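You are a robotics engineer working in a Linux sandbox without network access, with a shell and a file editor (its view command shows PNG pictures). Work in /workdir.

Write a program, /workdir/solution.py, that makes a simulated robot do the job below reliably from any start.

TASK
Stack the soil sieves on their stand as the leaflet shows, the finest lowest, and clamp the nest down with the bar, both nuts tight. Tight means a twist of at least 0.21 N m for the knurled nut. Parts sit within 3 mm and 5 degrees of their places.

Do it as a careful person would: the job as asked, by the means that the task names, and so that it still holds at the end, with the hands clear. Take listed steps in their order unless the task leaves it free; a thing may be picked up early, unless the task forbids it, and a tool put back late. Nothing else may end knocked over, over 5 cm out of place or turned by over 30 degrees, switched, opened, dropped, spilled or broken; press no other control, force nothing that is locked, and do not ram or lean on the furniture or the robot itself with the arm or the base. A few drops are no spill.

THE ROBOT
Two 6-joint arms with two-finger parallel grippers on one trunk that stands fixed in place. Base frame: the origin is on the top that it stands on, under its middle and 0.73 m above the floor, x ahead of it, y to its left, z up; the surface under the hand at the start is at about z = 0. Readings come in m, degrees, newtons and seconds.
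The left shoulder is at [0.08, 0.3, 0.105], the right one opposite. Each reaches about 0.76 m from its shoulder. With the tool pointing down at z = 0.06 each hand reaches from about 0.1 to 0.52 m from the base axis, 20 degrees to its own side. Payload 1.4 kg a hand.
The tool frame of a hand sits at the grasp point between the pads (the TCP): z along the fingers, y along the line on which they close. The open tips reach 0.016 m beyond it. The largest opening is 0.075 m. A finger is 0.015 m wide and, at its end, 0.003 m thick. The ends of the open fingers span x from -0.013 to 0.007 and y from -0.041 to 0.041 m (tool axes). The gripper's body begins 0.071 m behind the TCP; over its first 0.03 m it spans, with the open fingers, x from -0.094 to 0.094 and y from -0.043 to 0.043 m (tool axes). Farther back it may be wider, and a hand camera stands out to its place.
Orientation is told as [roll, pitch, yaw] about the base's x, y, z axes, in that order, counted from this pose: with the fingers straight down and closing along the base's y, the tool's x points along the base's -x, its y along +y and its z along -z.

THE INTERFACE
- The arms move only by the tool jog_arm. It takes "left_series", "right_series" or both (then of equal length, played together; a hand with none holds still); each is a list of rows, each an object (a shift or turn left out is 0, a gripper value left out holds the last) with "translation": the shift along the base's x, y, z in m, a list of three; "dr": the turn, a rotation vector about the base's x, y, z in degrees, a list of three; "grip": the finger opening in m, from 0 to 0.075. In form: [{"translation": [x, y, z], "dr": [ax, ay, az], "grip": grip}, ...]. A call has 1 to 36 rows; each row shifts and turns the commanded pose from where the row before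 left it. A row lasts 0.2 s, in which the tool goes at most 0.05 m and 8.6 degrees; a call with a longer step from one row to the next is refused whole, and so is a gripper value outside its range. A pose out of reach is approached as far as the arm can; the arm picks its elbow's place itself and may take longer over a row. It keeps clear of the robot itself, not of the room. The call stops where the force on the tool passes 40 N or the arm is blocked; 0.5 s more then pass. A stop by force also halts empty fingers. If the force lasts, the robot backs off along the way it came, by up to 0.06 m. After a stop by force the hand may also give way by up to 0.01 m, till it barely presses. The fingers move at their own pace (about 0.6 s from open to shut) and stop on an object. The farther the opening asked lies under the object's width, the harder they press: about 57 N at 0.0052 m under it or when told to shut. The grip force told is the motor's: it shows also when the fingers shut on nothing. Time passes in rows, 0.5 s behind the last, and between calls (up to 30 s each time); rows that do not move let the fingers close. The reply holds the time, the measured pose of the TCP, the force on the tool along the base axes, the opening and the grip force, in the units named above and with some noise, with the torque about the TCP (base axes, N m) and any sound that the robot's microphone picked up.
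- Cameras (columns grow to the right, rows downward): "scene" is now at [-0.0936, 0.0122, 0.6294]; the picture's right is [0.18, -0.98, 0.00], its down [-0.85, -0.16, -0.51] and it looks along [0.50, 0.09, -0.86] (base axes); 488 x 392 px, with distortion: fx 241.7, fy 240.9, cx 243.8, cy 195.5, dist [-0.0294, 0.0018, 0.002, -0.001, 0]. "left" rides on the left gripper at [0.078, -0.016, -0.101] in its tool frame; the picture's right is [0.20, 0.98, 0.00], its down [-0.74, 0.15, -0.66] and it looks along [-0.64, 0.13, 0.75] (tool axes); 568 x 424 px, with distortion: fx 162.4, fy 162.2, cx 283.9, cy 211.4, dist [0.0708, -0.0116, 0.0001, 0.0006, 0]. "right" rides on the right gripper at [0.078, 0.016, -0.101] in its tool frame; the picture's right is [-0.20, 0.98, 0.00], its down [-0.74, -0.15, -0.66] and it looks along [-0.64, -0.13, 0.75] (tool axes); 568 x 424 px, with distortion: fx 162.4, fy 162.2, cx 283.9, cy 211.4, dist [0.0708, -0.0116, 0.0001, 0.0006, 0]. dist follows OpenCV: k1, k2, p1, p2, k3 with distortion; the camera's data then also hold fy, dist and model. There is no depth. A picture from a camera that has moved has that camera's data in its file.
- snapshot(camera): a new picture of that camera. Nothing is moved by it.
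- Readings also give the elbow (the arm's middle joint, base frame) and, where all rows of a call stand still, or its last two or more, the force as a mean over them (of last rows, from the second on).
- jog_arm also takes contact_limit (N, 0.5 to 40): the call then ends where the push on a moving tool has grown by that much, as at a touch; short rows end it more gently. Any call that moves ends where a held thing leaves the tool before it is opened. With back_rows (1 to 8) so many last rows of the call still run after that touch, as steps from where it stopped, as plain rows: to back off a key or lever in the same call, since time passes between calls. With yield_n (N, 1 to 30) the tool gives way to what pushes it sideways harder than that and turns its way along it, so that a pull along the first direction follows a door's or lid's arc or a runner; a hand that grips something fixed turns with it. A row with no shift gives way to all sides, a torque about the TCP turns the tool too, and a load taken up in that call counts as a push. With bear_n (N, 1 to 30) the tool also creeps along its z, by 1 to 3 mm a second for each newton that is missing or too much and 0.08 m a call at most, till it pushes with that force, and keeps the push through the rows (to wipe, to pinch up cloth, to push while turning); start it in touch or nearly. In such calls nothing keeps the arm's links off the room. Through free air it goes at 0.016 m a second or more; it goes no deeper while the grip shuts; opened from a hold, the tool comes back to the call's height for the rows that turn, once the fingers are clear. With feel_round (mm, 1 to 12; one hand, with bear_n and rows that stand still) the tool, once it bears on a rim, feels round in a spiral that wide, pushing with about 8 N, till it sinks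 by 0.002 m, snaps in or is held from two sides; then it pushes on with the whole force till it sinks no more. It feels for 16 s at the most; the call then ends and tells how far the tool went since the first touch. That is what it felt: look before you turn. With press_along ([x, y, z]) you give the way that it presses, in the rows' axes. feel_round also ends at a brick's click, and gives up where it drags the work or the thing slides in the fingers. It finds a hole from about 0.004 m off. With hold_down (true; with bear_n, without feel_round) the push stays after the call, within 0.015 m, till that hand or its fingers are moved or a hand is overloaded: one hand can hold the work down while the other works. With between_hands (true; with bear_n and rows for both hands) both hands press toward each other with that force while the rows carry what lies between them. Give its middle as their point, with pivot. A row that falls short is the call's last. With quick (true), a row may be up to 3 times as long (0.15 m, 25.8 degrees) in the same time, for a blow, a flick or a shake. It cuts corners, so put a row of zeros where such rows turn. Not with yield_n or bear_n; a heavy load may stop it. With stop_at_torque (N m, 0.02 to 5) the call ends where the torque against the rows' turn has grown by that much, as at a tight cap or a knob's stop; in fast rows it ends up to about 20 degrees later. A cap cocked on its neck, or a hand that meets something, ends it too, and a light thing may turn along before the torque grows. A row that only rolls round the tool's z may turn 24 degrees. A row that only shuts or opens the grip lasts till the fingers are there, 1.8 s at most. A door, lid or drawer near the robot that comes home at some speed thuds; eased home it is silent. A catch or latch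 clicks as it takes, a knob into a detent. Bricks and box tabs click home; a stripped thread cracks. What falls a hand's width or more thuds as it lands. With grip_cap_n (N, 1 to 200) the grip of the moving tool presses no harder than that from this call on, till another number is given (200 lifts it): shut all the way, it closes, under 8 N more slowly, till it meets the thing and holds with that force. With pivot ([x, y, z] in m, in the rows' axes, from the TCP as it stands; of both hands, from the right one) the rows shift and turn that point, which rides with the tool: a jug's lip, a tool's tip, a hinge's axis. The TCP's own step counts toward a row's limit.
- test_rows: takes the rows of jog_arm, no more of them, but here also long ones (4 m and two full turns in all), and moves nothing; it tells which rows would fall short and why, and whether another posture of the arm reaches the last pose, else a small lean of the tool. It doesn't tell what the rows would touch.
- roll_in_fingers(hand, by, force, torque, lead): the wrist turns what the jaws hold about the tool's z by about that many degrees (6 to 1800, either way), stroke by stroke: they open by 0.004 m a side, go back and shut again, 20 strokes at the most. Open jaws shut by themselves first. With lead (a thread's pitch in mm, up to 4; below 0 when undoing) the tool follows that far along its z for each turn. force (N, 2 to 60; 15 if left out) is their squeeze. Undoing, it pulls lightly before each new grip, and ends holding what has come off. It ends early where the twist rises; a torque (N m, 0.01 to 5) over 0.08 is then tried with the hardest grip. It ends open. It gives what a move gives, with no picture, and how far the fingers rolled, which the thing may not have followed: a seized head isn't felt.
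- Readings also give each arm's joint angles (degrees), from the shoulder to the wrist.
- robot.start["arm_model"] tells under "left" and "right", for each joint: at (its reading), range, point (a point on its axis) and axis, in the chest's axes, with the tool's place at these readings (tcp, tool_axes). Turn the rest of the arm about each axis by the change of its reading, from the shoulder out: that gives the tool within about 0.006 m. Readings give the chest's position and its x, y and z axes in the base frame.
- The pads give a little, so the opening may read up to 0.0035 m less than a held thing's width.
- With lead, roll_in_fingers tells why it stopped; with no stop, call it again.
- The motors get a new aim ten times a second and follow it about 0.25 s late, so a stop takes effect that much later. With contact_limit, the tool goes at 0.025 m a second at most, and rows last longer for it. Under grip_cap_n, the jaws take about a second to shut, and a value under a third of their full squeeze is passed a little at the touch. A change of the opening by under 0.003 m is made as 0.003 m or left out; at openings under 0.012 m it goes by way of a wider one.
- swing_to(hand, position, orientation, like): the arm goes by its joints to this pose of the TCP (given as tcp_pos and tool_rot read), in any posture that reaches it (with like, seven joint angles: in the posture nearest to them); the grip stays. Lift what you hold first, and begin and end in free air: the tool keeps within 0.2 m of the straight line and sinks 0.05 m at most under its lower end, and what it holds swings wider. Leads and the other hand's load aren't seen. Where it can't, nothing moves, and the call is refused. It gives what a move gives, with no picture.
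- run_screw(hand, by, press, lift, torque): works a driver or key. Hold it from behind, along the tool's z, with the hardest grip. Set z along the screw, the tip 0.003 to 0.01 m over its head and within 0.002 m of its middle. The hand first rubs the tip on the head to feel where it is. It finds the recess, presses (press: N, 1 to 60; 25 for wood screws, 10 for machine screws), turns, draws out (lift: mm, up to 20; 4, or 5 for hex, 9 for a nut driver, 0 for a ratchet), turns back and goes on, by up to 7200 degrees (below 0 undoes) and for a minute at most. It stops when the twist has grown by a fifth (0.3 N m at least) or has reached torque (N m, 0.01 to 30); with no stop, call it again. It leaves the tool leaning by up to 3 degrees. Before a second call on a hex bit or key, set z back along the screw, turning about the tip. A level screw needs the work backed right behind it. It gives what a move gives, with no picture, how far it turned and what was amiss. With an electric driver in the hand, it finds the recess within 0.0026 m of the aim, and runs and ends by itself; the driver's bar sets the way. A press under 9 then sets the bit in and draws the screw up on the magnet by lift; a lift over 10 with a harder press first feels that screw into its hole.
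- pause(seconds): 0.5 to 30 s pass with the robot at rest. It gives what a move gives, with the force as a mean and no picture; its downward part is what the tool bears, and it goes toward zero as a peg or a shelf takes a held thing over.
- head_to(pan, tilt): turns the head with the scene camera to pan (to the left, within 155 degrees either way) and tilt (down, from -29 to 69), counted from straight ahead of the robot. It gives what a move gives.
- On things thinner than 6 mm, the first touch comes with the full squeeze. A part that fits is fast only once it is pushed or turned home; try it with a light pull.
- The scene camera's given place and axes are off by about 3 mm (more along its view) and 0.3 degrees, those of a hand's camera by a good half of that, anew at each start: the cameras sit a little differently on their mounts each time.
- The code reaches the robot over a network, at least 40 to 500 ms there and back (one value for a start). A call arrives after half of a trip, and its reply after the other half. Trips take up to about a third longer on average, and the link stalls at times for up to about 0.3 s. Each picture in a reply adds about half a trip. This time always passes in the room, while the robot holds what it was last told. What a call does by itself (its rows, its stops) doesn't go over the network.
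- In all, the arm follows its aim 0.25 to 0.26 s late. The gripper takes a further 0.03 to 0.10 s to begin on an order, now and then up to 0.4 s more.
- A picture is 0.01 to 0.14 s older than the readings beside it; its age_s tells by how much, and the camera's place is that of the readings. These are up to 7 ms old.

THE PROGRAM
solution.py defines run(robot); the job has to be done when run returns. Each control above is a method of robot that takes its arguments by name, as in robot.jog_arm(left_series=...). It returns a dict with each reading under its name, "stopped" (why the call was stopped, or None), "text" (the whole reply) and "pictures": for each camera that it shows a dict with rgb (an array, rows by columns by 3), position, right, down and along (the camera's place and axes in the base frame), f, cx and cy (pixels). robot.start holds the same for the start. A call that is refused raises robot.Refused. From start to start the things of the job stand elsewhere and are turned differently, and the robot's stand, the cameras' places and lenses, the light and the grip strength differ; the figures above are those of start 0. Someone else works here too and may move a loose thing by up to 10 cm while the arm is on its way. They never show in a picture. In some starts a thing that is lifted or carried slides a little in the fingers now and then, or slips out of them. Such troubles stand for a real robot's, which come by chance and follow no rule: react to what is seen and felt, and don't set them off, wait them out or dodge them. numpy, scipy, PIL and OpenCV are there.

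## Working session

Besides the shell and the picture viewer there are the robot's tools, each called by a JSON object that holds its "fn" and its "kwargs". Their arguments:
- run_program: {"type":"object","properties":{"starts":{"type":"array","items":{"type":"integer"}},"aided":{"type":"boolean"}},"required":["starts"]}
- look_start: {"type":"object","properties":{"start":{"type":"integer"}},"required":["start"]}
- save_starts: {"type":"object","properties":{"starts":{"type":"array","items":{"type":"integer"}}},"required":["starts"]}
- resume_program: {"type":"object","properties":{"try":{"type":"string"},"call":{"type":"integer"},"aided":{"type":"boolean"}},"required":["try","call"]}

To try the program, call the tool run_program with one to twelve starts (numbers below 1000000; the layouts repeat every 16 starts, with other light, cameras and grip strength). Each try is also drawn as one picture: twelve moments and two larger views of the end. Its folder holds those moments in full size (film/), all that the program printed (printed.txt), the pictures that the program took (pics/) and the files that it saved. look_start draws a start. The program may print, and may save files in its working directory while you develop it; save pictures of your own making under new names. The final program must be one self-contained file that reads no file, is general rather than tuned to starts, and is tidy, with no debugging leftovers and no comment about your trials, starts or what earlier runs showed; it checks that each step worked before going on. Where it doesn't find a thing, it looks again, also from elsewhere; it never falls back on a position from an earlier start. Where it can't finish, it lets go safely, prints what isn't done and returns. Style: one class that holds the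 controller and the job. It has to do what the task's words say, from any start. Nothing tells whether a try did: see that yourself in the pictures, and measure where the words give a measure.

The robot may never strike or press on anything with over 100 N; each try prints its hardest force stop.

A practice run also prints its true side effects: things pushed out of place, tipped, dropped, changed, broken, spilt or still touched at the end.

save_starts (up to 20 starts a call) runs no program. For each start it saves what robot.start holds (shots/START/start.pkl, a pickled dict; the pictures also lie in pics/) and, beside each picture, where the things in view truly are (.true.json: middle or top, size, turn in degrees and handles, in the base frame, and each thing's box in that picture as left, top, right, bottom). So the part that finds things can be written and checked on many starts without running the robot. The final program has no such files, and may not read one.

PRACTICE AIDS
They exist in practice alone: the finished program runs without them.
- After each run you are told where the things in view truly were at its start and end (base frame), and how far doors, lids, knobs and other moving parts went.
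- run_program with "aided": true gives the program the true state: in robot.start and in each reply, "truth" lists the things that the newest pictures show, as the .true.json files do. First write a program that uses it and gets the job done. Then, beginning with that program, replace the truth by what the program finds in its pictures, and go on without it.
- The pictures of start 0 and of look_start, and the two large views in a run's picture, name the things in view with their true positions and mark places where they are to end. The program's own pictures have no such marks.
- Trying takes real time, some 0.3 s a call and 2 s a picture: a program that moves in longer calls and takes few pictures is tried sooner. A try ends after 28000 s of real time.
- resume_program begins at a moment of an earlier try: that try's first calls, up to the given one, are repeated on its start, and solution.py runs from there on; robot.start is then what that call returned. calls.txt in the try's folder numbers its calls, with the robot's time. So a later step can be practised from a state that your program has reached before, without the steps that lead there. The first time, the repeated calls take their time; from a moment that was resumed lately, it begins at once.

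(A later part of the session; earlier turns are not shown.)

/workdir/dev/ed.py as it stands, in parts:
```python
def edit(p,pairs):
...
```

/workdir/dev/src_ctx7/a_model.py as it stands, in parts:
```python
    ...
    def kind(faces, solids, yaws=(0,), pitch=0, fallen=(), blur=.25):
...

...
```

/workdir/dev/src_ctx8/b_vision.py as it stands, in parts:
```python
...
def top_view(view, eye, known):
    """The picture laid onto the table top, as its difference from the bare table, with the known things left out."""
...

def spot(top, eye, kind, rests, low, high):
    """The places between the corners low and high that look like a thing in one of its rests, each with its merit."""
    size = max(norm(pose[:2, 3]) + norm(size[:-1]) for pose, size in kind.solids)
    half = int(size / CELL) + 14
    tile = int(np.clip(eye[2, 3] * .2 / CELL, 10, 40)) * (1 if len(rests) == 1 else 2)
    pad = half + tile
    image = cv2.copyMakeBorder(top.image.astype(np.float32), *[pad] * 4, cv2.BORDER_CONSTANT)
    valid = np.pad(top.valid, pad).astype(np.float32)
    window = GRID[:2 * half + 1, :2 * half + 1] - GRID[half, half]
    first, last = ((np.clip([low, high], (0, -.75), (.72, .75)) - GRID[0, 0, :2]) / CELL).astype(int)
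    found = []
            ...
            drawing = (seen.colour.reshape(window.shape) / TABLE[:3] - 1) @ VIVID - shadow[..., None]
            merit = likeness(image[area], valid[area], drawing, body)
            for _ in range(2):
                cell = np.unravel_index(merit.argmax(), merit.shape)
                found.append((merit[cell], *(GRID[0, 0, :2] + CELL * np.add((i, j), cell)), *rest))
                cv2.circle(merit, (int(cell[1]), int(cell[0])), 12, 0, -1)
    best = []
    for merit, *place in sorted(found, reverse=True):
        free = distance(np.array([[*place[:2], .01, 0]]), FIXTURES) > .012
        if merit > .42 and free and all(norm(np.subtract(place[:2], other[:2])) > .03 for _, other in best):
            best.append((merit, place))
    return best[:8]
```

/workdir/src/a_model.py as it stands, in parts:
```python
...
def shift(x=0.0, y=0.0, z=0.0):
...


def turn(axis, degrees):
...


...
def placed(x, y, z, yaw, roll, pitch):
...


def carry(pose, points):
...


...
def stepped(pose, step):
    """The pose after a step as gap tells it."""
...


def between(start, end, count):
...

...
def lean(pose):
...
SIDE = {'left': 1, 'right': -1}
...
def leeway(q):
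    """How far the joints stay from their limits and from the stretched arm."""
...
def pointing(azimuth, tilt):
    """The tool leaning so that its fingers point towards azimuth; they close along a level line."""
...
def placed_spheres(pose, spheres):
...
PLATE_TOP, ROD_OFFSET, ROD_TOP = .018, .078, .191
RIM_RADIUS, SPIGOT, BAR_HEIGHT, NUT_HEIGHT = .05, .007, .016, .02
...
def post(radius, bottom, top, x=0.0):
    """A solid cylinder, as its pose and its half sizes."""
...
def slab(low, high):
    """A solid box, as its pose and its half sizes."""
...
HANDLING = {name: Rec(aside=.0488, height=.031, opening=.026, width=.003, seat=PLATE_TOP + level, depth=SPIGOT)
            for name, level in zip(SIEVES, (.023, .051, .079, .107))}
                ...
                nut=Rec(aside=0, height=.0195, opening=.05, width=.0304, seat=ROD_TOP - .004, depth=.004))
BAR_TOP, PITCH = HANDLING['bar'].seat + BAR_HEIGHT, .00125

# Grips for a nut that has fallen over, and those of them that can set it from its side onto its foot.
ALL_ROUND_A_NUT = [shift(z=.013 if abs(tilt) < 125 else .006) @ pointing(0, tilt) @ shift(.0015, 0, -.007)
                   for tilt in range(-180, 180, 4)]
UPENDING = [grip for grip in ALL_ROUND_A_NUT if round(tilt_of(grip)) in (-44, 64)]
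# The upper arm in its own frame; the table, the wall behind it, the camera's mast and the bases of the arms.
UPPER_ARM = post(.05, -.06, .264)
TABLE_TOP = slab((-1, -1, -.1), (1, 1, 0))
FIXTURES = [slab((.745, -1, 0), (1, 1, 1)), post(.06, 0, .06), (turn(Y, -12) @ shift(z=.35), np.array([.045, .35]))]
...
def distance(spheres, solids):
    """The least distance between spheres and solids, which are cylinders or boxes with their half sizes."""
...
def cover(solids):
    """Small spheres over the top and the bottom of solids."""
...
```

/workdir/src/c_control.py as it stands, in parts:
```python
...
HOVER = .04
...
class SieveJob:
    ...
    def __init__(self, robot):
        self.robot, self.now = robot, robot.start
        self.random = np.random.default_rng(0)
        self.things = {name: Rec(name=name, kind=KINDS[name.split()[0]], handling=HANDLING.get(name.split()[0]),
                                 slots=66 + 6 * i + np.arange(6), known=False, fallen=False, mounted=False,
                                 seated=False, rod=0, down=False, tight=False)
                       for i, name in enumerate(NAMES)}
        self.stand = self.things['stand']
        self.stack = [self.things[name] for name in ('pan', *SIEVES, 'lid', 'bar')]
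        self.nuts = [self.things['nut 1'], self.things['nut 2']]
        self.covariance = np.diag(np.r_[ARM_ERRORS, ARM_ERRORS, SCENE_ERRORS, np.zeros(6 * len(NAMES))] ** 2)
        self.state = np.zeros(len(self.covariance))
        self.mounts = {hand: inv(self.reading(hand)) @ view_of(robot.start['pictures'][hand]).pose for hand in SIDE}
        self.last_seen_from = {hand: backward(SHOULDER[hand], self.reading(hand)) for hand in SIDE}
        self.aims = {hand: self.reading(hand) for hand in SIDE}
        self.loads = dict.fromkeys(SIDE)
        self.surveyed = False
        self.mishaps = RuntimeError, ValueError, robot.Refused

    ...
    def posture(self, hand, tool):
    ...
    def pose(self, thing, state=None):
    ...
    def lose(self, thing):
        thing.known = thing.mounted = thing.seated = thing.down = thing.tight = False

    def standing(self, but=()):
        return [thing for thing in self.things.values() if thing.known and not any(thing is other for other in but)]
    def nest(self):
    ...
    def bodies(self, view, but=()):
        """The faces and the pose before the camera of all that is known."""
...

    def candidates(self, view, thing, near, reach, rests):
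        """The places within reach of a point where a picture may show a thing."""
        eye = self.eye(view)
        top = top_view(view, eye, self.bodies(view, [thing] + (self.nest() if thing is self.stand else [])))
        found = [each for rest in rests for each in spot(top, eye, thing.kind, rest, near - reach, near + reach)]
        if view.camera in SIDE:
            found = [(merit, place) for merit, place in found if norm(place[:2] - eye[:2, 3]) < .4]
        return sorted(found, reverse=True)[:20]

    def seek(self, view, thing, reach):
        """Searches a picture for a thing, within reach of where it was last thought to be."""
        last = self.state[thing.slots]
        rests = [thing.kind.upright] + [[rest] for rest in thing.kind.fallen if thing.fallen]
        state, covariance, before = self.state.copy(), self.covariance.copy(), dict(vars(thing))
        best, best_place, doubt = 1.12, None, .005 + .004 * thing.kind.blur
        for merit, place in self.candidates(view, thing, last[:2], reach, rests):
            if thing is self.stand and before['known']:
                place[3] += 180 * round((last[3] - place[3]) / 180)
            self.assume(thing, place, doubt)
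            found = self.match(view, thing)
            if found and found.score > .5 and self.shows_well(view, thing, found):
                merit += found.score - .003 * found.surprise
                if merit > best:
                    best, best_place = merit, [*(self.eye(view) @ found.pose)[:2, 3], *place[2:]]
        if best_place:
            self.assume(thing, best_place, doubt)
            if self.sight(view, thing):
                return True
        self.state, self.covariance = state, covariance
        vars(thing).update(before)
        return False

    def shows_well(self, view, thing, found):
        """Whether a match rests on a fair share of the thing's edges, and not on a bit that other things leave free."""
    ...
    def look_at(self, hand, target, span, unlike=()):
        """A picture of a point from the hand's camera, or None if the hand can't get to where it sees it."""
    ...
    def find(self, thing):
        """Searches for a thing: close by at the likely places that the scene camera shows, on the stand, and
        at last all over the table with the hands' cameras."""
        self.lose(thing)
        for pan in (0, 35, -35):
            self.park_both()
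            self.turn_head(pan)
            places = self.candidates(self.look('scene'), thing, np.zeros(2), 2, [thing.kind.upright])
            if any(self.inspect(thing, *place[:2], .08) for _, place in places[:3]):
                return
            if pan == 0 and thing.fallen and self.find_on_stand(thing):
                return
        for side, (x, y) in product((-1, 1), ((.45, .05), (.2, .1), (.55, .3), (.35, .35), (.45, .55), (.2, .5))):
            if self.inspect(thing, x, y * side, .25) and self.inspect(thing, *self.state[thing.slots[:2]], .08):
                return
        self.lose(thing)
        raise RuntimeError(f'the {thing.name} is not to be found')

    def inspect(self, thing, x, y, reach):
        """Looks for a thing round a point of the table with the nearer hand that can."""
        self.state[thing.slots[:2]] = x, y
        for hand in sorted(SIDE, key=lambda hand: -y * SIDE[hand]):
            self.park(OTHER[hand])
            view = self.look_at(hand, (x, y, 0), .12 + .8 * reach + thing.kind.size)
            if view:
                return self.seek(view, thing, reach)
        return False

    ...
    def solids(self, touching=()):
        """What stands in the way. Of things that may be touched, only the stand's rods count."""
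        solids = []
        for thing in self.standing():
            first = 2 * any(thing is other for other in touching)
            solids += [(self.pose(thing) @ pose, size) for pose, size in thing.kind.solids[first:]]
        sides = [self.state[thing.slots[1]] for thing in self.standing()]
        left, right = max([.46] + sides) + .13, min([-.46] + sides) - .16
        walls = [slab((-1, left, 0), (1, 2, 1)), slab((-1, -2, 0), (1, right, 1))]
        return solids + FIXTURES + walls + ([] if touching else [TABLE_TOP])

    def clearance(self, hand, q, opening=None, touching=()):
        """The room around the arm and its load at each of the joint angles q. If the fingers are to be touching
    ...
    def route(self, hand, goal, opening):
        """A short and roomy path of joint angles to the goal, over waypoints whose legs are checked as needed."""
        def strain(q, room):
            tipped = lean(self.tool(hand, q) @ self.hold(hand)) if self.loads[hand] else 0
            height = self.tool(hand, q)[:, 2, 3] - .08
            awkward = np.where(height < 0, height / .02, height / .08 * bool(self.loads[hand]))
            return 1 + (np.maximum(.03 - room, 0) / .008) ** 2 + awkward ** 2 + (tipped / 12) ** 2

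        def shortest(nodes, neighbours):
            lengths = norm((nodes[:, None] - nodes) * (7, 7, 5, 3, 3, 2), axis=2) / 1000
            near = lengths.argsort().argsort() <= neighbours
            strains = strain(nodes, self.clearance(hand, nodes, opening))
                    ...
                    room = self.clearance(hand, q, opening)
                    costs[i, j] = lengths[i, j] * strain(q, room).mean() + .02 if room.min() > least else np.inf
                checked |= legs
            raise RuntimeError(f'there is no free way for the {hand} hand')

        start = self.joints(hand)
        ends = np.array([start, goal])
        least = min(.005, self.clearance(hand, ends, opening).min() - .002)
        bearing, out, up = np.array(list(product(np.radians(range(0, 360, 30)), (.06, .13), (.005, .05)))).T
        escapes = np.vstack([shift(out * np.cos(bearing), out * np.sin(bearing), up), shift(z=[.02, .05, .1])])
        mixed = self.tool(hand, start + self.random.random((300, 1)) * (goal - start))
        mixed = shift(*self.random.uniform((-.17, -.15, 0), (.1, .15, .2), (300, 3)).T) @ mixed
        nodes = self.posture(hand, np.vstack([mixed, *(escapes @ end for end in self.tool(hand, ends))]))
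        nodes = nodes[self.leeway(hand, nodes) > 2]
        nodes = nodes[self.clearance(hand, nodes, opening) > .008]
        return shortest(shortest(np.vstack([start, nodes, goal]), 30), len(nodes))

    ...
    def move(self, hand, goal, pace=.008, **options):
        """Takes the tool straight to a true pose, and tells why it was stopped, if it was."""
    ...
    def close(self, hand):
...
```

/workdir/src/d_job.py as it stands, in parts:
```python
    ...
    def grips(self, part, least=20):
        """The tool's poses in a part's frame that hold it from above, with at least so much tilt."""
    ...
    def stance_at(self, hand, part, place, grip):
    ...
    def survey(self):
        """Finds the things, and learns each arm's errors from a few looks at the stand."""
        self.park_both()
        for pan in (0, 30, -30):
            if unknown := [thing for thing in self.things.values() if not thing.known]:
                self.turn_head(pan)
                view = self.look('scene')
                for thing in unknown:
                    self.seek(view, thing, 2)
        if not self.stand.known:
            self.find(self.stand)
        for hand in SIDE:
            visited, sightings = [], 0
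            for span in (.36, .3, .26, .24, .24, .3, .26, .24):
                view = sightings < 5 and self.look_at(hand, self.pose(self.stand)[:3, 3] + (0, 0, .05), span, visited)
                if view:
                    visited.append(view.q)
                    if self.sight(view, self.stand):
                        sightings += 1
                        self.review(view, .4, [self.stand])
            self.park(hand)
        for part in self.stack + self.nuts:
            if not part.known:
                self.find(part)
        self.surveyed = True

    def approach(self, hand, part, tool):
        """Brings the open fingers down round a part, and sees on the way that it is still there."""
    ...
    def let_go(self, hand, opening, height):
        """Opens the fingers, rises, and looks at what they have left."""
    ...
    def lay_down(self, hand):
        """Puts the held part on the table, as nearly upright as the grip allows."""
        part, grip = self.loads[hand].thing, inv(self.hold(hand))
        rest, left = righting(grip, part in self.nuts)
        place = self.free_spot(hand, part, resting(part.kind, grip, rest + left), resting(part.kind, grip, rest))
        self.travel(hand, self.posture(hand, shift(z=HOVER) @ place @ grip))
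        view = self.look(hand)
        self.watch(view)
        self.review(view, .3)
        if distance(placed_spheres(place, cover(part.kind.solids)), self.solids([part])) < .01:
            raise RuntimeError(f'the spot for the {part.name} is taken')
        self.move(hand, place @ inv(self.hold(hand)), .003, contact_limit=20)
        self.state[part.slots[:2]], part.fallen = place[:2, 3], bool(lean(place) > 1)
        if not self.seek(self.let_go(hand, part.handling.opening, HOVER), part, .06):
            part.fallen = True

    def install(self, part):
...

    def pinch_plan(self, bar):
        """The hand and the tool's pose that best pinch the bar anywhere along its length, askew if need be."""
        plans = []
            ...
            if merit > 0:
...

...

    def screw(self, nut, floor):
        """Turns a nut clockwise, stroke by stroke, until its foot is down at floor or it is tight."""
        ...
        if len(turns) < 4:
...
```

View /workdir/dev/sheet.png

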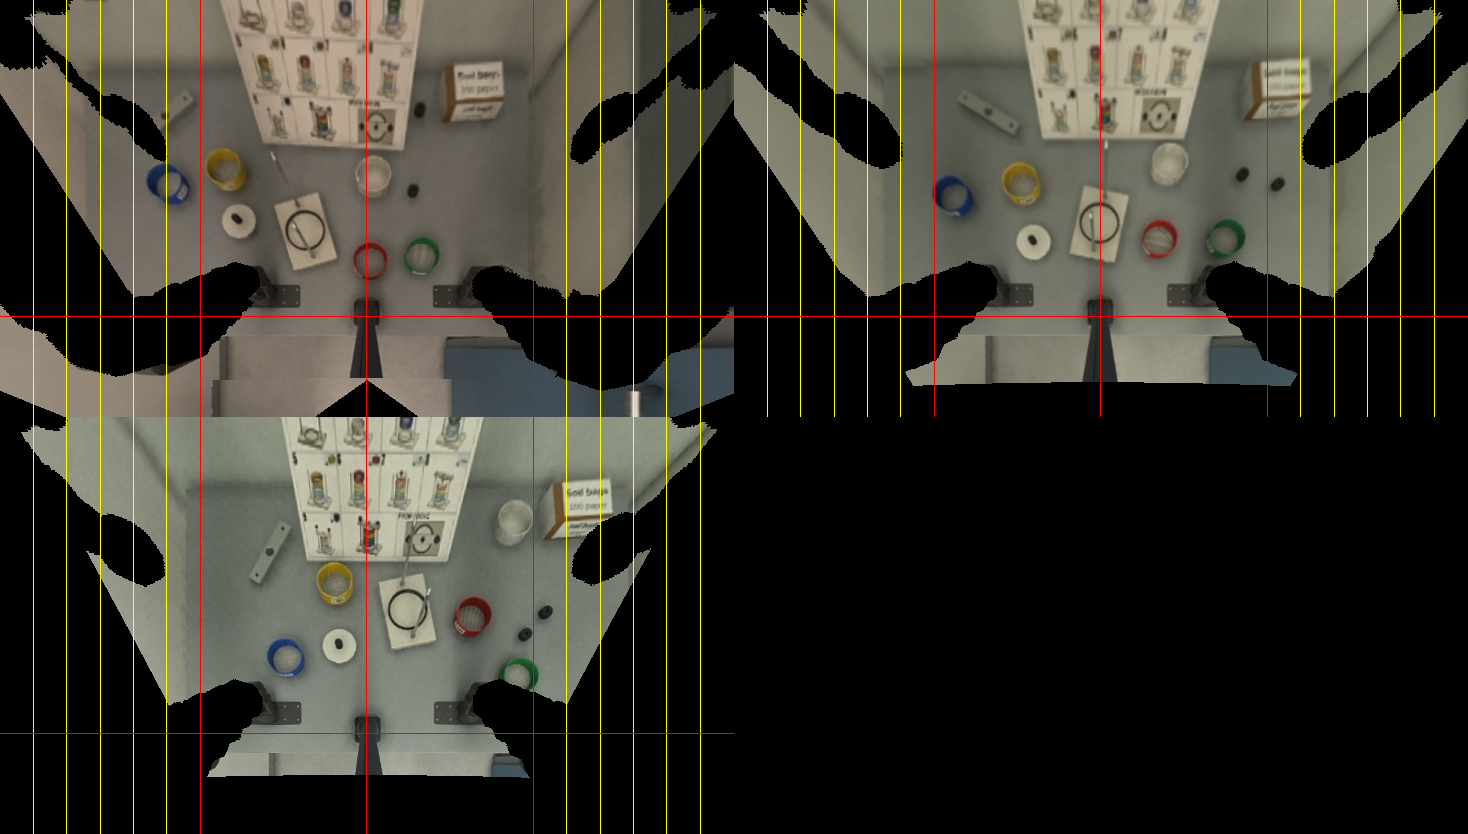

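```bash
cd /workdir; grep -B16 -A12 "#328 " runs/038_start50/out.txt | grep -v "ALL" | cut -c1-215; grep -B12 -A8 "#582 " runs/038_start56/out.txt | grep -v "ALL" | cut -c1-215
```

```text
CHOOSE nut 1 1 0.35 right ('tilt 52', array([-0.0064,  0.    ,  0.0161])) 1.6s
CHOOSE nut 2 -1 3.95 right ('tilt 28', array([-0.005 ,  0.    ,  0.0195])) 1.5s
CHOOSE nut 1 1 0.35 right ('tilt 52', array([-0.0064,  0.    ,  0.0161])) 2.7s
  route right 3 1.5s room 0.015
  #317 jog_ r 26 t589.1 [0.312, -0.3278, 0.0608] F [-1.1, 0.6, 0.7] T [0.0, -0.02, 0.02] w 0.0505 0.0   
  #318 jog_ r 2 t590.1 [0.3113, -0.3252, 0.0622] F [1.6, -2.5, 0.6] T [-0.01, 0.06, 0.01] w 0.0505 0.0   
  #319 jog_ r 2 t591.2 [0.3097, -0.3226, 0.0633] F [0.5, -2.2, 0.5] T [0.02, 0.05, -0.02] w 0.0505 0.0   
  @320 r sight nut 1 True sc 0.87 ev 54 su 0.5 d [-0.  -0.9  1.   4.5 -0.6 -4.9] [0.3231, -0.3096, 0.0159, 220.1025, 0.1463, 95.049]
  seek @320 nut 1 True ['0.54', '0.55', '0.79', '0.56', '0.46', '0.78', '0.57', '0.33', '0.43', '0.31', '0.79', '0.78', '0.44', '0.79', '0.39', '0.43', '0.31', '0.07', '0.15', '0.20', '0.87']
  #321 jog_ r 3 t595.2 [0.3094, -0.3219, 0.0488] F [0.5, 1.6, 0.2] T [-0.02, 0.06, -0.04] w 0.0505 0.0   
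  @322 r sight nut 1 True sc 0.79 ev 47 su 2.8 d [ 1.5  0.9  0.3 -0.7  0.1 -0.2] [0.3232, -0.3102, 0.0153, 220.2547, 0.0891, 94.8819]
  #323 jog_ r 11 t598.6 [0.3115, -0.3237, 0.0268] F [-0.3, -0.8, 3.3] T [-0.31, 0.39, -0.1] w 0.0503 0.0 stopped in row 11 (right hand): the force on the tool changed by as mu  {'contact_limit': 20}
  @324 r sight nut 1 True sc 0.72 ev 56 su 0.7 d [-0.5  0.  -0.8 -0.8 -0.1 -0.2] [0.3231, -0.3102, 0.0158, 220.4673, -0.1316, 94.4209]
  #325 jog_ r 2 t600.0 [0.311, -0.3234, 0.0259] F [-3.0, -0.6, 14.8] T [-1.39, 1.27, -0.39] w 0.0503 0.0   
  #326 jog_ r 2 t601.1 [0.3108, -0.3229, 0.025] F [-6.3, -2.2, 21.0] T [-1.73, 1.9, -0.24] w 0.0502 0.0   
  #327 jog_ r 2 t602.2 [0.3105, -0.3231, 0.0251] F [-3.3, -4.3, 23.7] T [-1.29, 2.44, 0.45] w 0.0503 0.0   
  #328 jog_ r 1 t603.2 [0.3106, -0.3233, 0.0272] F [-2.8, 3.7, 6.8] T [-0.7, 0.51, -0.34] w 0.0308 49.8 stopped in row 1 (right hand): the force on the tool passed its limit   {'grip_cap_n': 200}
  #329 jog_ r 6 t605.0 [0.3109, -0.3217, 0.066] F [0.1, 0.4, -1.6] T [0.04, -0.06, 0.05] w 0.032 2.4   
Could not put on nut 1 yet: the nut 1 is not seen in the fingers.
== MARK failed 331 real 1183 [([0.28, -0.013, 0.096], 0)]
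  @332 s sight stand True sc 0.73 ev 330 su 0.4 d [-0.   0.   0.2  0.2  0.  -0.1] [0.2811, -0.0108, 0.0, 3.9816]
  route right 3 1.1s room 0.035
  #333 jog_ r 26 t612.3 [0.2903, -0.3003, 0.455] F [0.2, 1.6, -2.1] T [0.06, -0.04, -0.01] w 0.0318 2.2   
  @334 s sight stand True sc 0.73 ev 330 su 0.3 d [-0.1  0.   0.1  0.2  0.  -0. ] [0.2811, -0.0108, 0.0, 3.9817]
  route right 4 1.2s room 0.026
  #336 jog_ r 27 t620.3 [0.1939, 0.2238, 0.0605] F [-0.1, 0.9, 1.1] T [-0.06, 0.02, -0.04] w 0.0318 2.2   
  seek @337 nut 1 False ['0.24', '0.36', '0.26', '0.22', '0.30', '0.26', '0.33', '0.27', '0.23', '0.25', '0.38', '0.31', '0.27', '0.30', '0.23', '0.30', '0.28', '0.34', '0.39', '0.27']
  route right 4 2.8s room 0.021
  route right 3 3.3s room 0.008
  #575 jog_ r 29 t1156.0 [0.2835, -0.2994, 0.4508] F [0.9, -0.1, 2.3] T [0.01, -0.06, -0.06] w 0.05 0.1   
  @576 s sight stand True sc 0.79 ev 363 su 0.5 d [-0.2 -0.2  0.3  0.1 -0.2  0.1] [0.2701, 0.0045, 0.0, 167.7783]
  @576 s sight nut 2 True sc 0.78 ev 23 su 0.3 d [ 0.8  0.6  0.1 -0.2 -0.2  0. ] [0.2514, 0.2519, 0.0174, 77.003, 0.0884, 91.9354]
CHOOSE nut 2 1 0.38 left ('tilt 52', array([-0.0064,  0.    ,  0.0161])) 2.0s
  route left 3 0.9s room 0.023
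  #577 jog_ l 23 t1162.9 [0.2478, 0.2682, 0.0621] F [-0.3, -0.6, 2.0] T [0.01, 0.01, -0.03] w 0.0499 0.0   
  #578 jog_ l 2 t1164.0 [0.2483, 0.2674, 0.0616] F [-1.0, -0.2, 0.4] T [0.03, 0.01, -0.02] w 0.0499 0.0   
  @579 l sight nut 2 True sc 0.87 ev 66 su 1.9 d [ 0.   0.1  0.3  2.9 -1.2 41.4] [0.2509, 0.2517, 0.0161, 79.5663, -0.8252, 97.8469]
  seek @579 nut 2 True ['0.46', '0.44', '0.65', '0.41', '0.41', '0.80', '0.54', '0.83', '0.58', '0.71', '0.62', '0.42', '0.42', '0.40', '0.33', '0.64', '0.42', '0.87']
  #580 jog_ l 3 t1167.5 [0.2467, 0.2654, 0.0457] F [-0.6, -1.6, 1.4] T [0.03, 0.06, -0.01] w 0.0499 0.1   
  @581 l sight nut 2 True sc 0.70 ev 50 su 1.0 d [ 0.1  0.5 -1.  -1.1  0.4  1. ] [0.2508, 0.2519, 0.0163, 78.7845, -0.3668, 97.3688]
  #582 jog_ l 10 t1170.7 [0.2444, 0.2641, 0.0324] F [1.3, 2.4, 2.5] T [0.38, -0.11, 0.0] w 0.0499 0.2 stopped in row 10 (left hand): the force on the tool changed by as muc  {'contact_limit': 20}
  @583 l sight nut 2 True sc 0.59 ev 80 su 2.5 d [ 0.4 -0.3 -0.9 -1.7  1.1  1.2] [0.2508, 0.252, 0.0168, 77.8113, 0.8557, 96.529]
Could not put on nut 2 yet: the fingers met something over the nut 2.
== MARK failed 584 real 2379 [([0.265, 0.003, 0.096], 0)]
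  #585 jog_ l 6 t1173.7 [0.2455, 0.2649, 0.064] F [0.0, -0.2, -1.5] T [0.03, -0.06, -0.02] w 0.0499 0.0   {'contact_limit': 15}
  @586 s sight stand True sc 0.78 ev 363 su 0.6 d [-0.3 -0.2  0.2  0.1 -0.2  0.1] [0.2701, 0.0045, 0.0, 167.7771]
  @586 s sight nut 2 True sc 0.72 ev 18 su 0.1 d [ 0.  -0.3  0.1 -0.  -0.   0. ] [0.251, 0.252, 0.0169, 77.8067, 0.8887, 96.5146]
  route left 3 0.8s room 0.026
```

```bash
cd /workdir; cat > /tmp/e.py <<'E'
import sys;sys.path.insert(0,'/workdir/dev')
from ed import edit
edit('src/a_model.py',[
("""ALL_ROUND_A_NUT = [shift(z=.013 if abs(tilt) < 125 else .006) @ pointing(0, tilt) @ shift(.0015, 0, -.007)
                   for tilt in range(-180, 180, 4)]""",
"""ALL_ROUND_A_NUT = [shift(z=.013 if abs(tilt - 180) > 55 else .006) @ pointing(0, tilt) @ shift(.0015, 0, -.007)
                   for tilt in range(60, 320, 4)]"""),
("UPPER_ARM = post(.05, -.06, .264)\n","UPPER_ARM = post(.06, -.06, .264)\nBENCH_WIDTH = 1.3\n"),
("BAR_TOP, PITCH = HANDLING['bar'].seat + BAR_HEIGHT, .00125\n",
 "LID_TOP, BAR_TOP, PITCH = HANDLING['bar'].seat, HANDLING['bar'].seat + BAR_HEIGHT, .00125\n"),
])
edit('src/b_vision.py',[
("""def spot(top, eye, kind, rests, low, high):
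    \"\"\"The places between the corners low and high that look like a thing in one of its rests, each with its merit.\"\"\"
""","""def spot(top, eye, kind, rests, low, high, solids):
    \"\"\"The places between the corners low and high, clear of some solids, that look like a thing in one of its
    rests, each with its merit.\"\"\"
"""),
("""        free = distance(np.array([[*place[:2], .01, 0]]), FIXTURES) > .012
        if merit > .42 and free and all(norm(np.subtract(place[:2], other[:2])) > .03 for _, other in best):
            best.append((merit, place))
""","""        if merit > .42 and all(norm(np.subtract(place[:2], other[:2])) > .03 for _, other in best):
            if distance(placed_spheres(placed(*place) @ kind.solids[0][0], np.zeros((1, 4))), solids) > .01:
                best.append((merit, place))
"""),
])
edit('src/c_control.py',[
("""slots=66 + 6 * i + np.arange(6), known=False, fallen=False, mounted=False,
                                 seated=False""","""slots=66 + 6 * i + np.arange(6), known=False, fallen=False, level=0, mounted=False,
                                 seated=False"""),
("        self.surveyed = False\n","        self.walls, self.surveyed = [], False\n"),
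("        thing.known = thing.mounted = thing.seated = thing.down = thing.tight = False\n",
 "        thing.known = thing.mounted = thing.seated = thing.down = thing.tight = False\n        thing.level = 0\n"),
(("    def candidates(self","    def seek(self"),'''    def candidates(self, view, thing, near, reach, rests):
        """The places within reach of a point where a picture may show a thing, on the level that it rests on."""
        down, structure = shift(z=-thing.level), [self.stand, *self.nest()]
        eye, ignored = down @ self.eye(view), [thing] + structure * (thing is self.stand or thing.level > 0)
        top = top_view(view, eye, self.bodies(view, ignored))
        solids = [(down @ pose, size) for pose, size in self.solids(structure if thing is self.stand else
                                                                    [thing, self.stand])]
        found = [(merit, [x, y, z + thing.level, *angles]) for rest in rests
                 for merit, (x, y, z, *angles) in spot(top, eye, thing.kind, rest, near - reach, near + reach, solids)
                 if view.camera == 'scene' or norm((x, y) - eye[:2, 3]) < .4]
        return sorted(found, reverse=True)[:20]

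'''),
("""        for merit, place in self.candidates(view, thing, last[:2], reach, rests):
""","""        least = .68 if thing.fallen and thing in self.nuts else .5  # any dark speck looks like a nut from some side
        for merit, place in self.candidates(view, thing, last[:2], reach, rests):
"""),
("""            if found and found.score > .5 and self.shows_well(view, thing, found):
                merit += found.score - .003 * found.surprise
""","""            if found and found.score > least and self.shows_well(view, thing, found):
                flipped = before['known'] and abs(place[5] - last[5]) > 135  # seen end on, both ends look alike
                merit += found.score - .003 * found.surprise - .08 * flipped
"""),
("""        \"\"\"Searches for a thing: close by at the likely places that the scene camera shows, on the stand, and
        at last all over the table with the hands' cameras.\"\"\"
""","""        \"\"\"Searches for a thing: close by at the likely places that the scene camera shows, on its seat, all over
        the table with the hands' cameras, and at last on the stand's plate and on top of the nest.\"\"\"
"""),
("""                return
        self.lose(thing)
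        raise RuntimeError(f'the {thing.name} is not to be found')
""","""                return
        for level in [PLATE_TOP, LID_TOP, BAR_TOP] * 3 * (thing.fallen and thing in self.nuts):
            self.lose(thing)
            thing.level = level
            if self.inspect(thing, *self.state[self.stand.slots[:2]], .11):
                return
        self.lose(thing)
        raise RuntimeError(f'the {thing.name} is not to be found')
"""),
("view = self.look_at(hand, (x, y, 0), .12","view = self.look_at(hand, (x, y, thing.level), .12"),
("""        sides = [self.state[thing.slots[1]] for thing in self.standing()]
        left, right = max([.46] + sides) + .13, min([-.46] + sides) - .16
        walls = [slab((-1, left, 0), (1, 2, 1)), slab((-1, -2, 0), (1, right, 1))]
        return solids + FIXTURES + walls + ([] if touching else [TABLE_TOP])
""","""        return solids + FIXTURES + self.walls + ([] if touching else [TABLE_TOP])
"""),
("""        \"\"\"A short and roomy path of joint angles to the goal, over waypoints whose legs are checked as needed.\"\"\"
""","""        \"\"\"A short and roomy path of joint angles to the goal, over waypoints whose legs are checked as needed.
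        A load is carried level, and low so that it would not fall far.\"\"\"
"""),
("height / .08 * bool(self.loads[hand]))","height / .04 * bool(self.loads[hand]))"),
("(.06, .13), (.005, .05)))).T","(.06, .13), (-.1, .005, .05)))).T"),
("""        mixed = self.tool(hand, start + self.random.random((300, 1)) * (goal - start))
        mixed = shift(*self.random.uniform((-.17, -.15, 0), (.1, .15, .2), (300, 3)).T) @ mixed
""","""        mixed = self.tool(hand, start + self.random.random((400, 1)) * (goal - start))
        mixed = shift(*self.random.uniform((-.17, -.15, 0), (.1, .15, .2), (400, 3)).T) @ mixed
        mixed[:100, 2, 3] = .08
"""),
])
edit('src/d_job.py',[
("""        if not self.stand.known:
            self.find(self.stand)
""","""        right = min([-.3] + [self.state[thing.slots[1]] for thing in self.standing()]) - .16
        self.walls = [slab((-1, -2, 0), (1, right, 1)), slab((-1, right + BENCH_WIDTH, 0), (1, 2, 1))]
        if not self.stand.known:
            self.find(self.stand)
"""),
('''        """Finds the things, and learns each arm's errors from a few looks at the stand."""''',
 '''        """Finds the things, takes the side walls to stand close beside them, and learns each arm's errors from
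        a few looks at the stand."""'''),
("""        self.state[part.slots[:2]], part.fallen = place[:2, 3], bool(lean(place) > 1)
        if not self.seek(self.let_go(hand, part.handling.opening, HOVER), part, .06):
            part.fallen = True
""","""        part.fallen = bool(lean(place) > 1)
        self.leave(hand, part, place, part.handling.opening)

    def leave(self, hand, part, place, opening):
        \"\"\"Lets go of a part at a place on the table, and looks how it has come to lie.\"\"\"
        self.lose(part)
        self.state[part.slots[:2]] = place[:2, 3]
        if not self.seek(self.let_go(hand, opening, HOVER), part, .06):
            part.fallen = True
"""),
(("    def pinch_plan(self","    def screw(self"),'''    def pinch_plan(self, part):
        """The hand and the tool's pose that best pinch a part in any way: a nut from any side, however it lies, and
        the bar anywhere along its length, askew if need be."""
        if part in self.nuts:
            place, ways = shift(*carry(self.pose(part), [(0, 0, .012)])[0, :2], part.level), [(0, 0)]
        else:
            place, ways = self.pose(part), product(np.linspace(-.08, .08, 5), range(-36, 37, 12))
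        plans = []
        for hand, (along, skew), grip in product(SIDE, ways, self.grips(part)):
            merit, tool = self.stance_at(hand, part, place, shift(along) @ turn(Z, skew) @ grip)
            if merit > 0:
                plans.append((merit - abs(skew) / 20 - 8 * abs(along), hand, tool))
        return plans and max(plans, key=lambda plan: plan[0])[1:]

    def pull_nearer(self, part):
        """Slides the bar or a nut over the table to where it can be gripped squarely."""
        plan = part not in self.stack[:-1] and self.pinch_plan(part)
        if not plan:
            self.lose(part)
            raise RuntimeError(f'the {part.name} is out of reach')
        hand, tool = plan
        self.approach(hand, part, tool)
        grip, start = inv(self.pose(part)) @ self.tool(hand), self.pose(part)
        others, body = self.solids([part]), cover(part.kind.solids)
        regrips = UPENDING if lean(start) > 60 else self.grips(part)[2::2]
        best, goal = 0, None
        for x, y, yaw in self.random.uniform((-.1, -.1, -50), (.1, .1, 50), (300, 3)):
            way = between(start, stepped(start, np.array([x, y, 0, 0, 0, np.radians(yaw)])), 8)
            room = distance(placed_spheres(way, body), others)
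            if room.min() > min(room[0] - .002, .025) and self.leeway(hand, self.posture(hand, way @ grip)).min() > 0:
                merit = max(self.stance_at(hand, part, way[-1], regrip)[0] for regrip in regrips)
                if merit > best and self.clearance(hand, self.posture(hand, way @ grip), .04, [part]).min() > 0:
                    best, goal = merit, way[-1]
        if goal is None:
            raise RuntimeError(f'there is no room to pull the {part.name} nearer')
        self.close(hand)
        self.move(hand, shift(z=.002) @ goal @ grip, .006)
        self.leave(hand, part, goal, .075)

'''),
])
E
python3 /tmp/e.py; dev/mk.sh; awk 'length>120' solution.py; cat dev/plan.py | head -30
```

```text
1637 solution.py
exec(open('/workdir/dev/lib.py').read())
for s in range(16):
    j=fake(s);print('---',s,j.state[j.stand.slots].round(2))
    for n in ('pan',*SIEVES,'lid','bar','nut 1','nut 2'):
        t=j.things[n];out=[]
        for rod in ((-1,1) if 'nut' in n else (0,)):
          t.rod=rod
          for h in SIDE:
            a=b=''
            for tilt in range(0,52,4):
                G=[shift(-.005,sd,t.handling.height)@pointing(0,tilt) for sd in {t.handling.aside,-t.handling.aside}]
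                f=lambda m:'.' if m<0 else str(min(9,int(m*5)))
                a+=f(max(j.stance_to_take(h,t,g)[0] for g in G));b+=f(max(j.stance_to_fit(h,t,g)[0] for g in G))
            out.append('%s %s>%s'%(h[0],a,b))
        print('%6s'%n,j.state[t.slots].round(2),*out)
        if 'nut' not in n: j.assume(t,(0,0,0),.001,t.handling.seat,True)
```

```bash
cd /workdir; ls; ls dev; wc -l src/*.py solution.py; cat dev/lib.py; cat dev/mk.sh
```

```text
__pycache__
dev
pics
runs
shots
solution.py
src
start0
a.png
acc.py
ba.py
base.py
brief.py
brief.sh
cal.pkl
cal.py
cal2.py
cal3.py
cen.py
cen2.py
cen3.py
det.py
drops.py
ed.py
fing.py
fing2.py
fric.py
hand.png
hand.py
kin0.py
lay.py
leaf.png
leaf.py
lib.py
m_parts.py
m_stand.py
mk.sh
nutshow.py
panfit.py
panviews.pkl
partfit.py
partviews.pkl
plan.py
rewatch.py
s1.py
s2.py
s3.py
s4.py
s5.py
s6.py
scene0.png
scene1.png
scene2.png
scene3.png
seg.sh
sheet.png
sheet.py
show.py
sol_final_a.py
sol_run032.py
sol_run033.py
src_ctx4
src_ctx5
src_ctx6
src_ctx7
src_ctx8
t.py
t2.py
t3.py
tail.py
thr.py
vis.py
vis0.py
zoom.py
   352 src/a_model.py
   301 src/b_vision.py
   518 src/c_control.py
   462 src/d_job.py
     4 src/e_run.py
  1637 solution.py
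  3274 total
import glob,pickle,json,sys,time
exec(compile(''.join(open(f).read() for f in sorted(glob.glob('/workdir/src/[a-d]_*.py'))),'/workdir/solution.py','exec'))
np.set_printoptions(precision=4,suppress=True,linewidth=170)
NAME={'blue sieve':'blue','green sieve':'green','yellow sieve':'yellow','red sieve':'red','clamp bar':'bar','knurled nut':'nut','sieve leaflet':'leaflet','sieve lid':'lid','sieve pan':'pan','sieve stand':'stand','soil bag packet':'packet'}
def truth(s):
    T={}
    for k in (s%16,s%16+16):
      for c in ['scene','left','right']:
        for t in json.load(open(f'/workdir/shots/{k}/pics/000_{c}.true.json'))['things']: T[(NAME[t['name']],tuple(np.round(t['centre'],2)))]=t
    out=[]
    for (n,_),t in T.items():
        x,y,_=t['centre'];yaw=t['yaw']
        if n in('leaflet','packet'): yaw+=90
        W=shift(x,y)@turn(Z,yaw)
        if n=='leaflet': W=W@shift(x=-.092)
        out.append((n,W))
    return out
def start(s): return pickle.load(open(f'/workdir/shots/{s}/start.pkl','rb'))
def loadlog(pat): return pickle.load(open(glob.glob(f'/workdir/runs/{pat}/log.pkl')[0],'rb'))
def tcp_of(o,h): return frame(o[h+'_tcp_pos'],Rotation.from_euler('xyz',o[h+'_tool_rot'],degrees=True))@DOWN
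def oldview(L,i):
    h,p=list(L[i][2]['pictures'].items())[0];v=view_of(p);v.name=h;v.rgb=p['rgb'];o=L[i][2]['last']
    if h!='scene':
        T=inv(v.pose)@tcp_of(o,h);w=o[h+'_gripper_width']
        for s in(-1,1):
            for part in(FINGER_SECTIONS[:3],FINGER_SECTIONS[2:]): hide(v,carry(T,[(x,s*(w/2+y),z) for z,t,a,b in part for x in(a,b) for y in(0,t)]))
        hide(v,carry(T,list(product((.01,-.097),(-.045,.045),(-.064,-.09)))));hide(v,carry(T,list(product((-.015,-.05),(-.03,.03),(-.09,-.17)))))
    return v
def armcov(T0,mm=6,deg=3.5):
    A=np.eye(6);a=T0[:3,3]-[0,-.008,.126];A[:3,3:]=-np.cross(np.eye(3),a);return A@spread(mm/1e3,deg)@A.T
def sheet(ims,cols=4,name='sheet.png'):
    H=max(i.shape[0] for i in ims);W=max(i.shape[1] for i in ims)
    ims=[np.pad(i,((0,H-i.shape[0]),(0,W-i.shape[1]),(0,0))) for i in ims]
    while len(ims)%cols: ims.append(ims[0]*0)
    cv2.imwrite('/workdir/dev/'+name,np.vstack([np.hstack(ims[i:i+cols]) for i in range(0,len(ims),cols)])[:,:,::-1])
def crop(rgb,uv,O=400,dots=True,flip=True,pad=20):
    c=(uv.min(0)+uv.max(0))/2;S=(uv.max(0)-uv.min(0)).max()+pad;k=O/S*(-1 if flip else 1)
    im=cv2.warpAffine(rgb,np.array([[k,0,O/2-k*c[0]],[0,k,O/2-k*c[1]]]),(O,O),flags=cv2.INTER_CUBIC)
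    if dots:
        for a in uv: cv2.circle(im,tuple(np.round(O/2+k*(a-c)).astype(int).tolist()),1,(255,0,255),-1)
    return im
def runlog(n,s='*'):
    D=pickle.load(open(glob.glob('/workdir/runs/%03d_start%s/log.pkl'%(n,s))[0],'rb'));return Rec(**D)
def runview(D,n):
    o=D.log[n-D.n0][2];c,p=list(o['pictures'].items())[0];v=view_of(p);v.camera=c;v.rgb=p['rgb'];v.o=o
    v.hidden=np.unpackbits(o['hidden'])[:v.hidden.size].reshape(v.hidden.shape);return v
def loadck(path):
    j=SieveJob.__new__(SieveJob);vars(j).update(pickle.load(open(path,'rb')))
    for t in j.things.values(): t.kind=KINDS[t.name.split()[0]];t.handling=HANDLING.get(t.name.split()[0])
    return j
EXTRA={5:(.33,-.42),15:(.42,-.5)}
def fake(s):
    class R: Refused=KeyError
    r=R();r.start=start(s);j=SieveJob(r);j.now=dict(j.now);k=0
    for n,W in truth(s):
        if n=='nut': k+=1;n='nut %d'%k
        j.assume(j.things[n],(W[0,3],W[1,3],0,heading(W),0,30*(n=='leaflet')),.001)
    if k<2: j.assume(j.things['nut 2'],(*EXTRA[s%16],0,0,0,0),.001)
    for h in SIDE: put(j,h,PARKED)
    return j
def put(j,h,q,w=None):
    T=forward(SHOULDER[h],q);j.now[h+'_tcp_pos']=T[:3,3];j.now[h+'_tool_rot']=Rotation.from_matrix((T@DOWN)[:3,:3]).as_euler('xyz',degrees=True)
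    if w is not None: j.now[h+'_gripper_width']=w
#!/bin/bash
# usage: mk.sh  (final)  |  mk.sh script.py (development build)
cd /workdir
if [ -n "$1" ]; then cat src/[a-d]_*.py dev/tail.py $1 > solution.py; else cat src/[a-e]_*.py > solution.py; fi
python3 -m py_compile solution.py && wc -l solution.py
```

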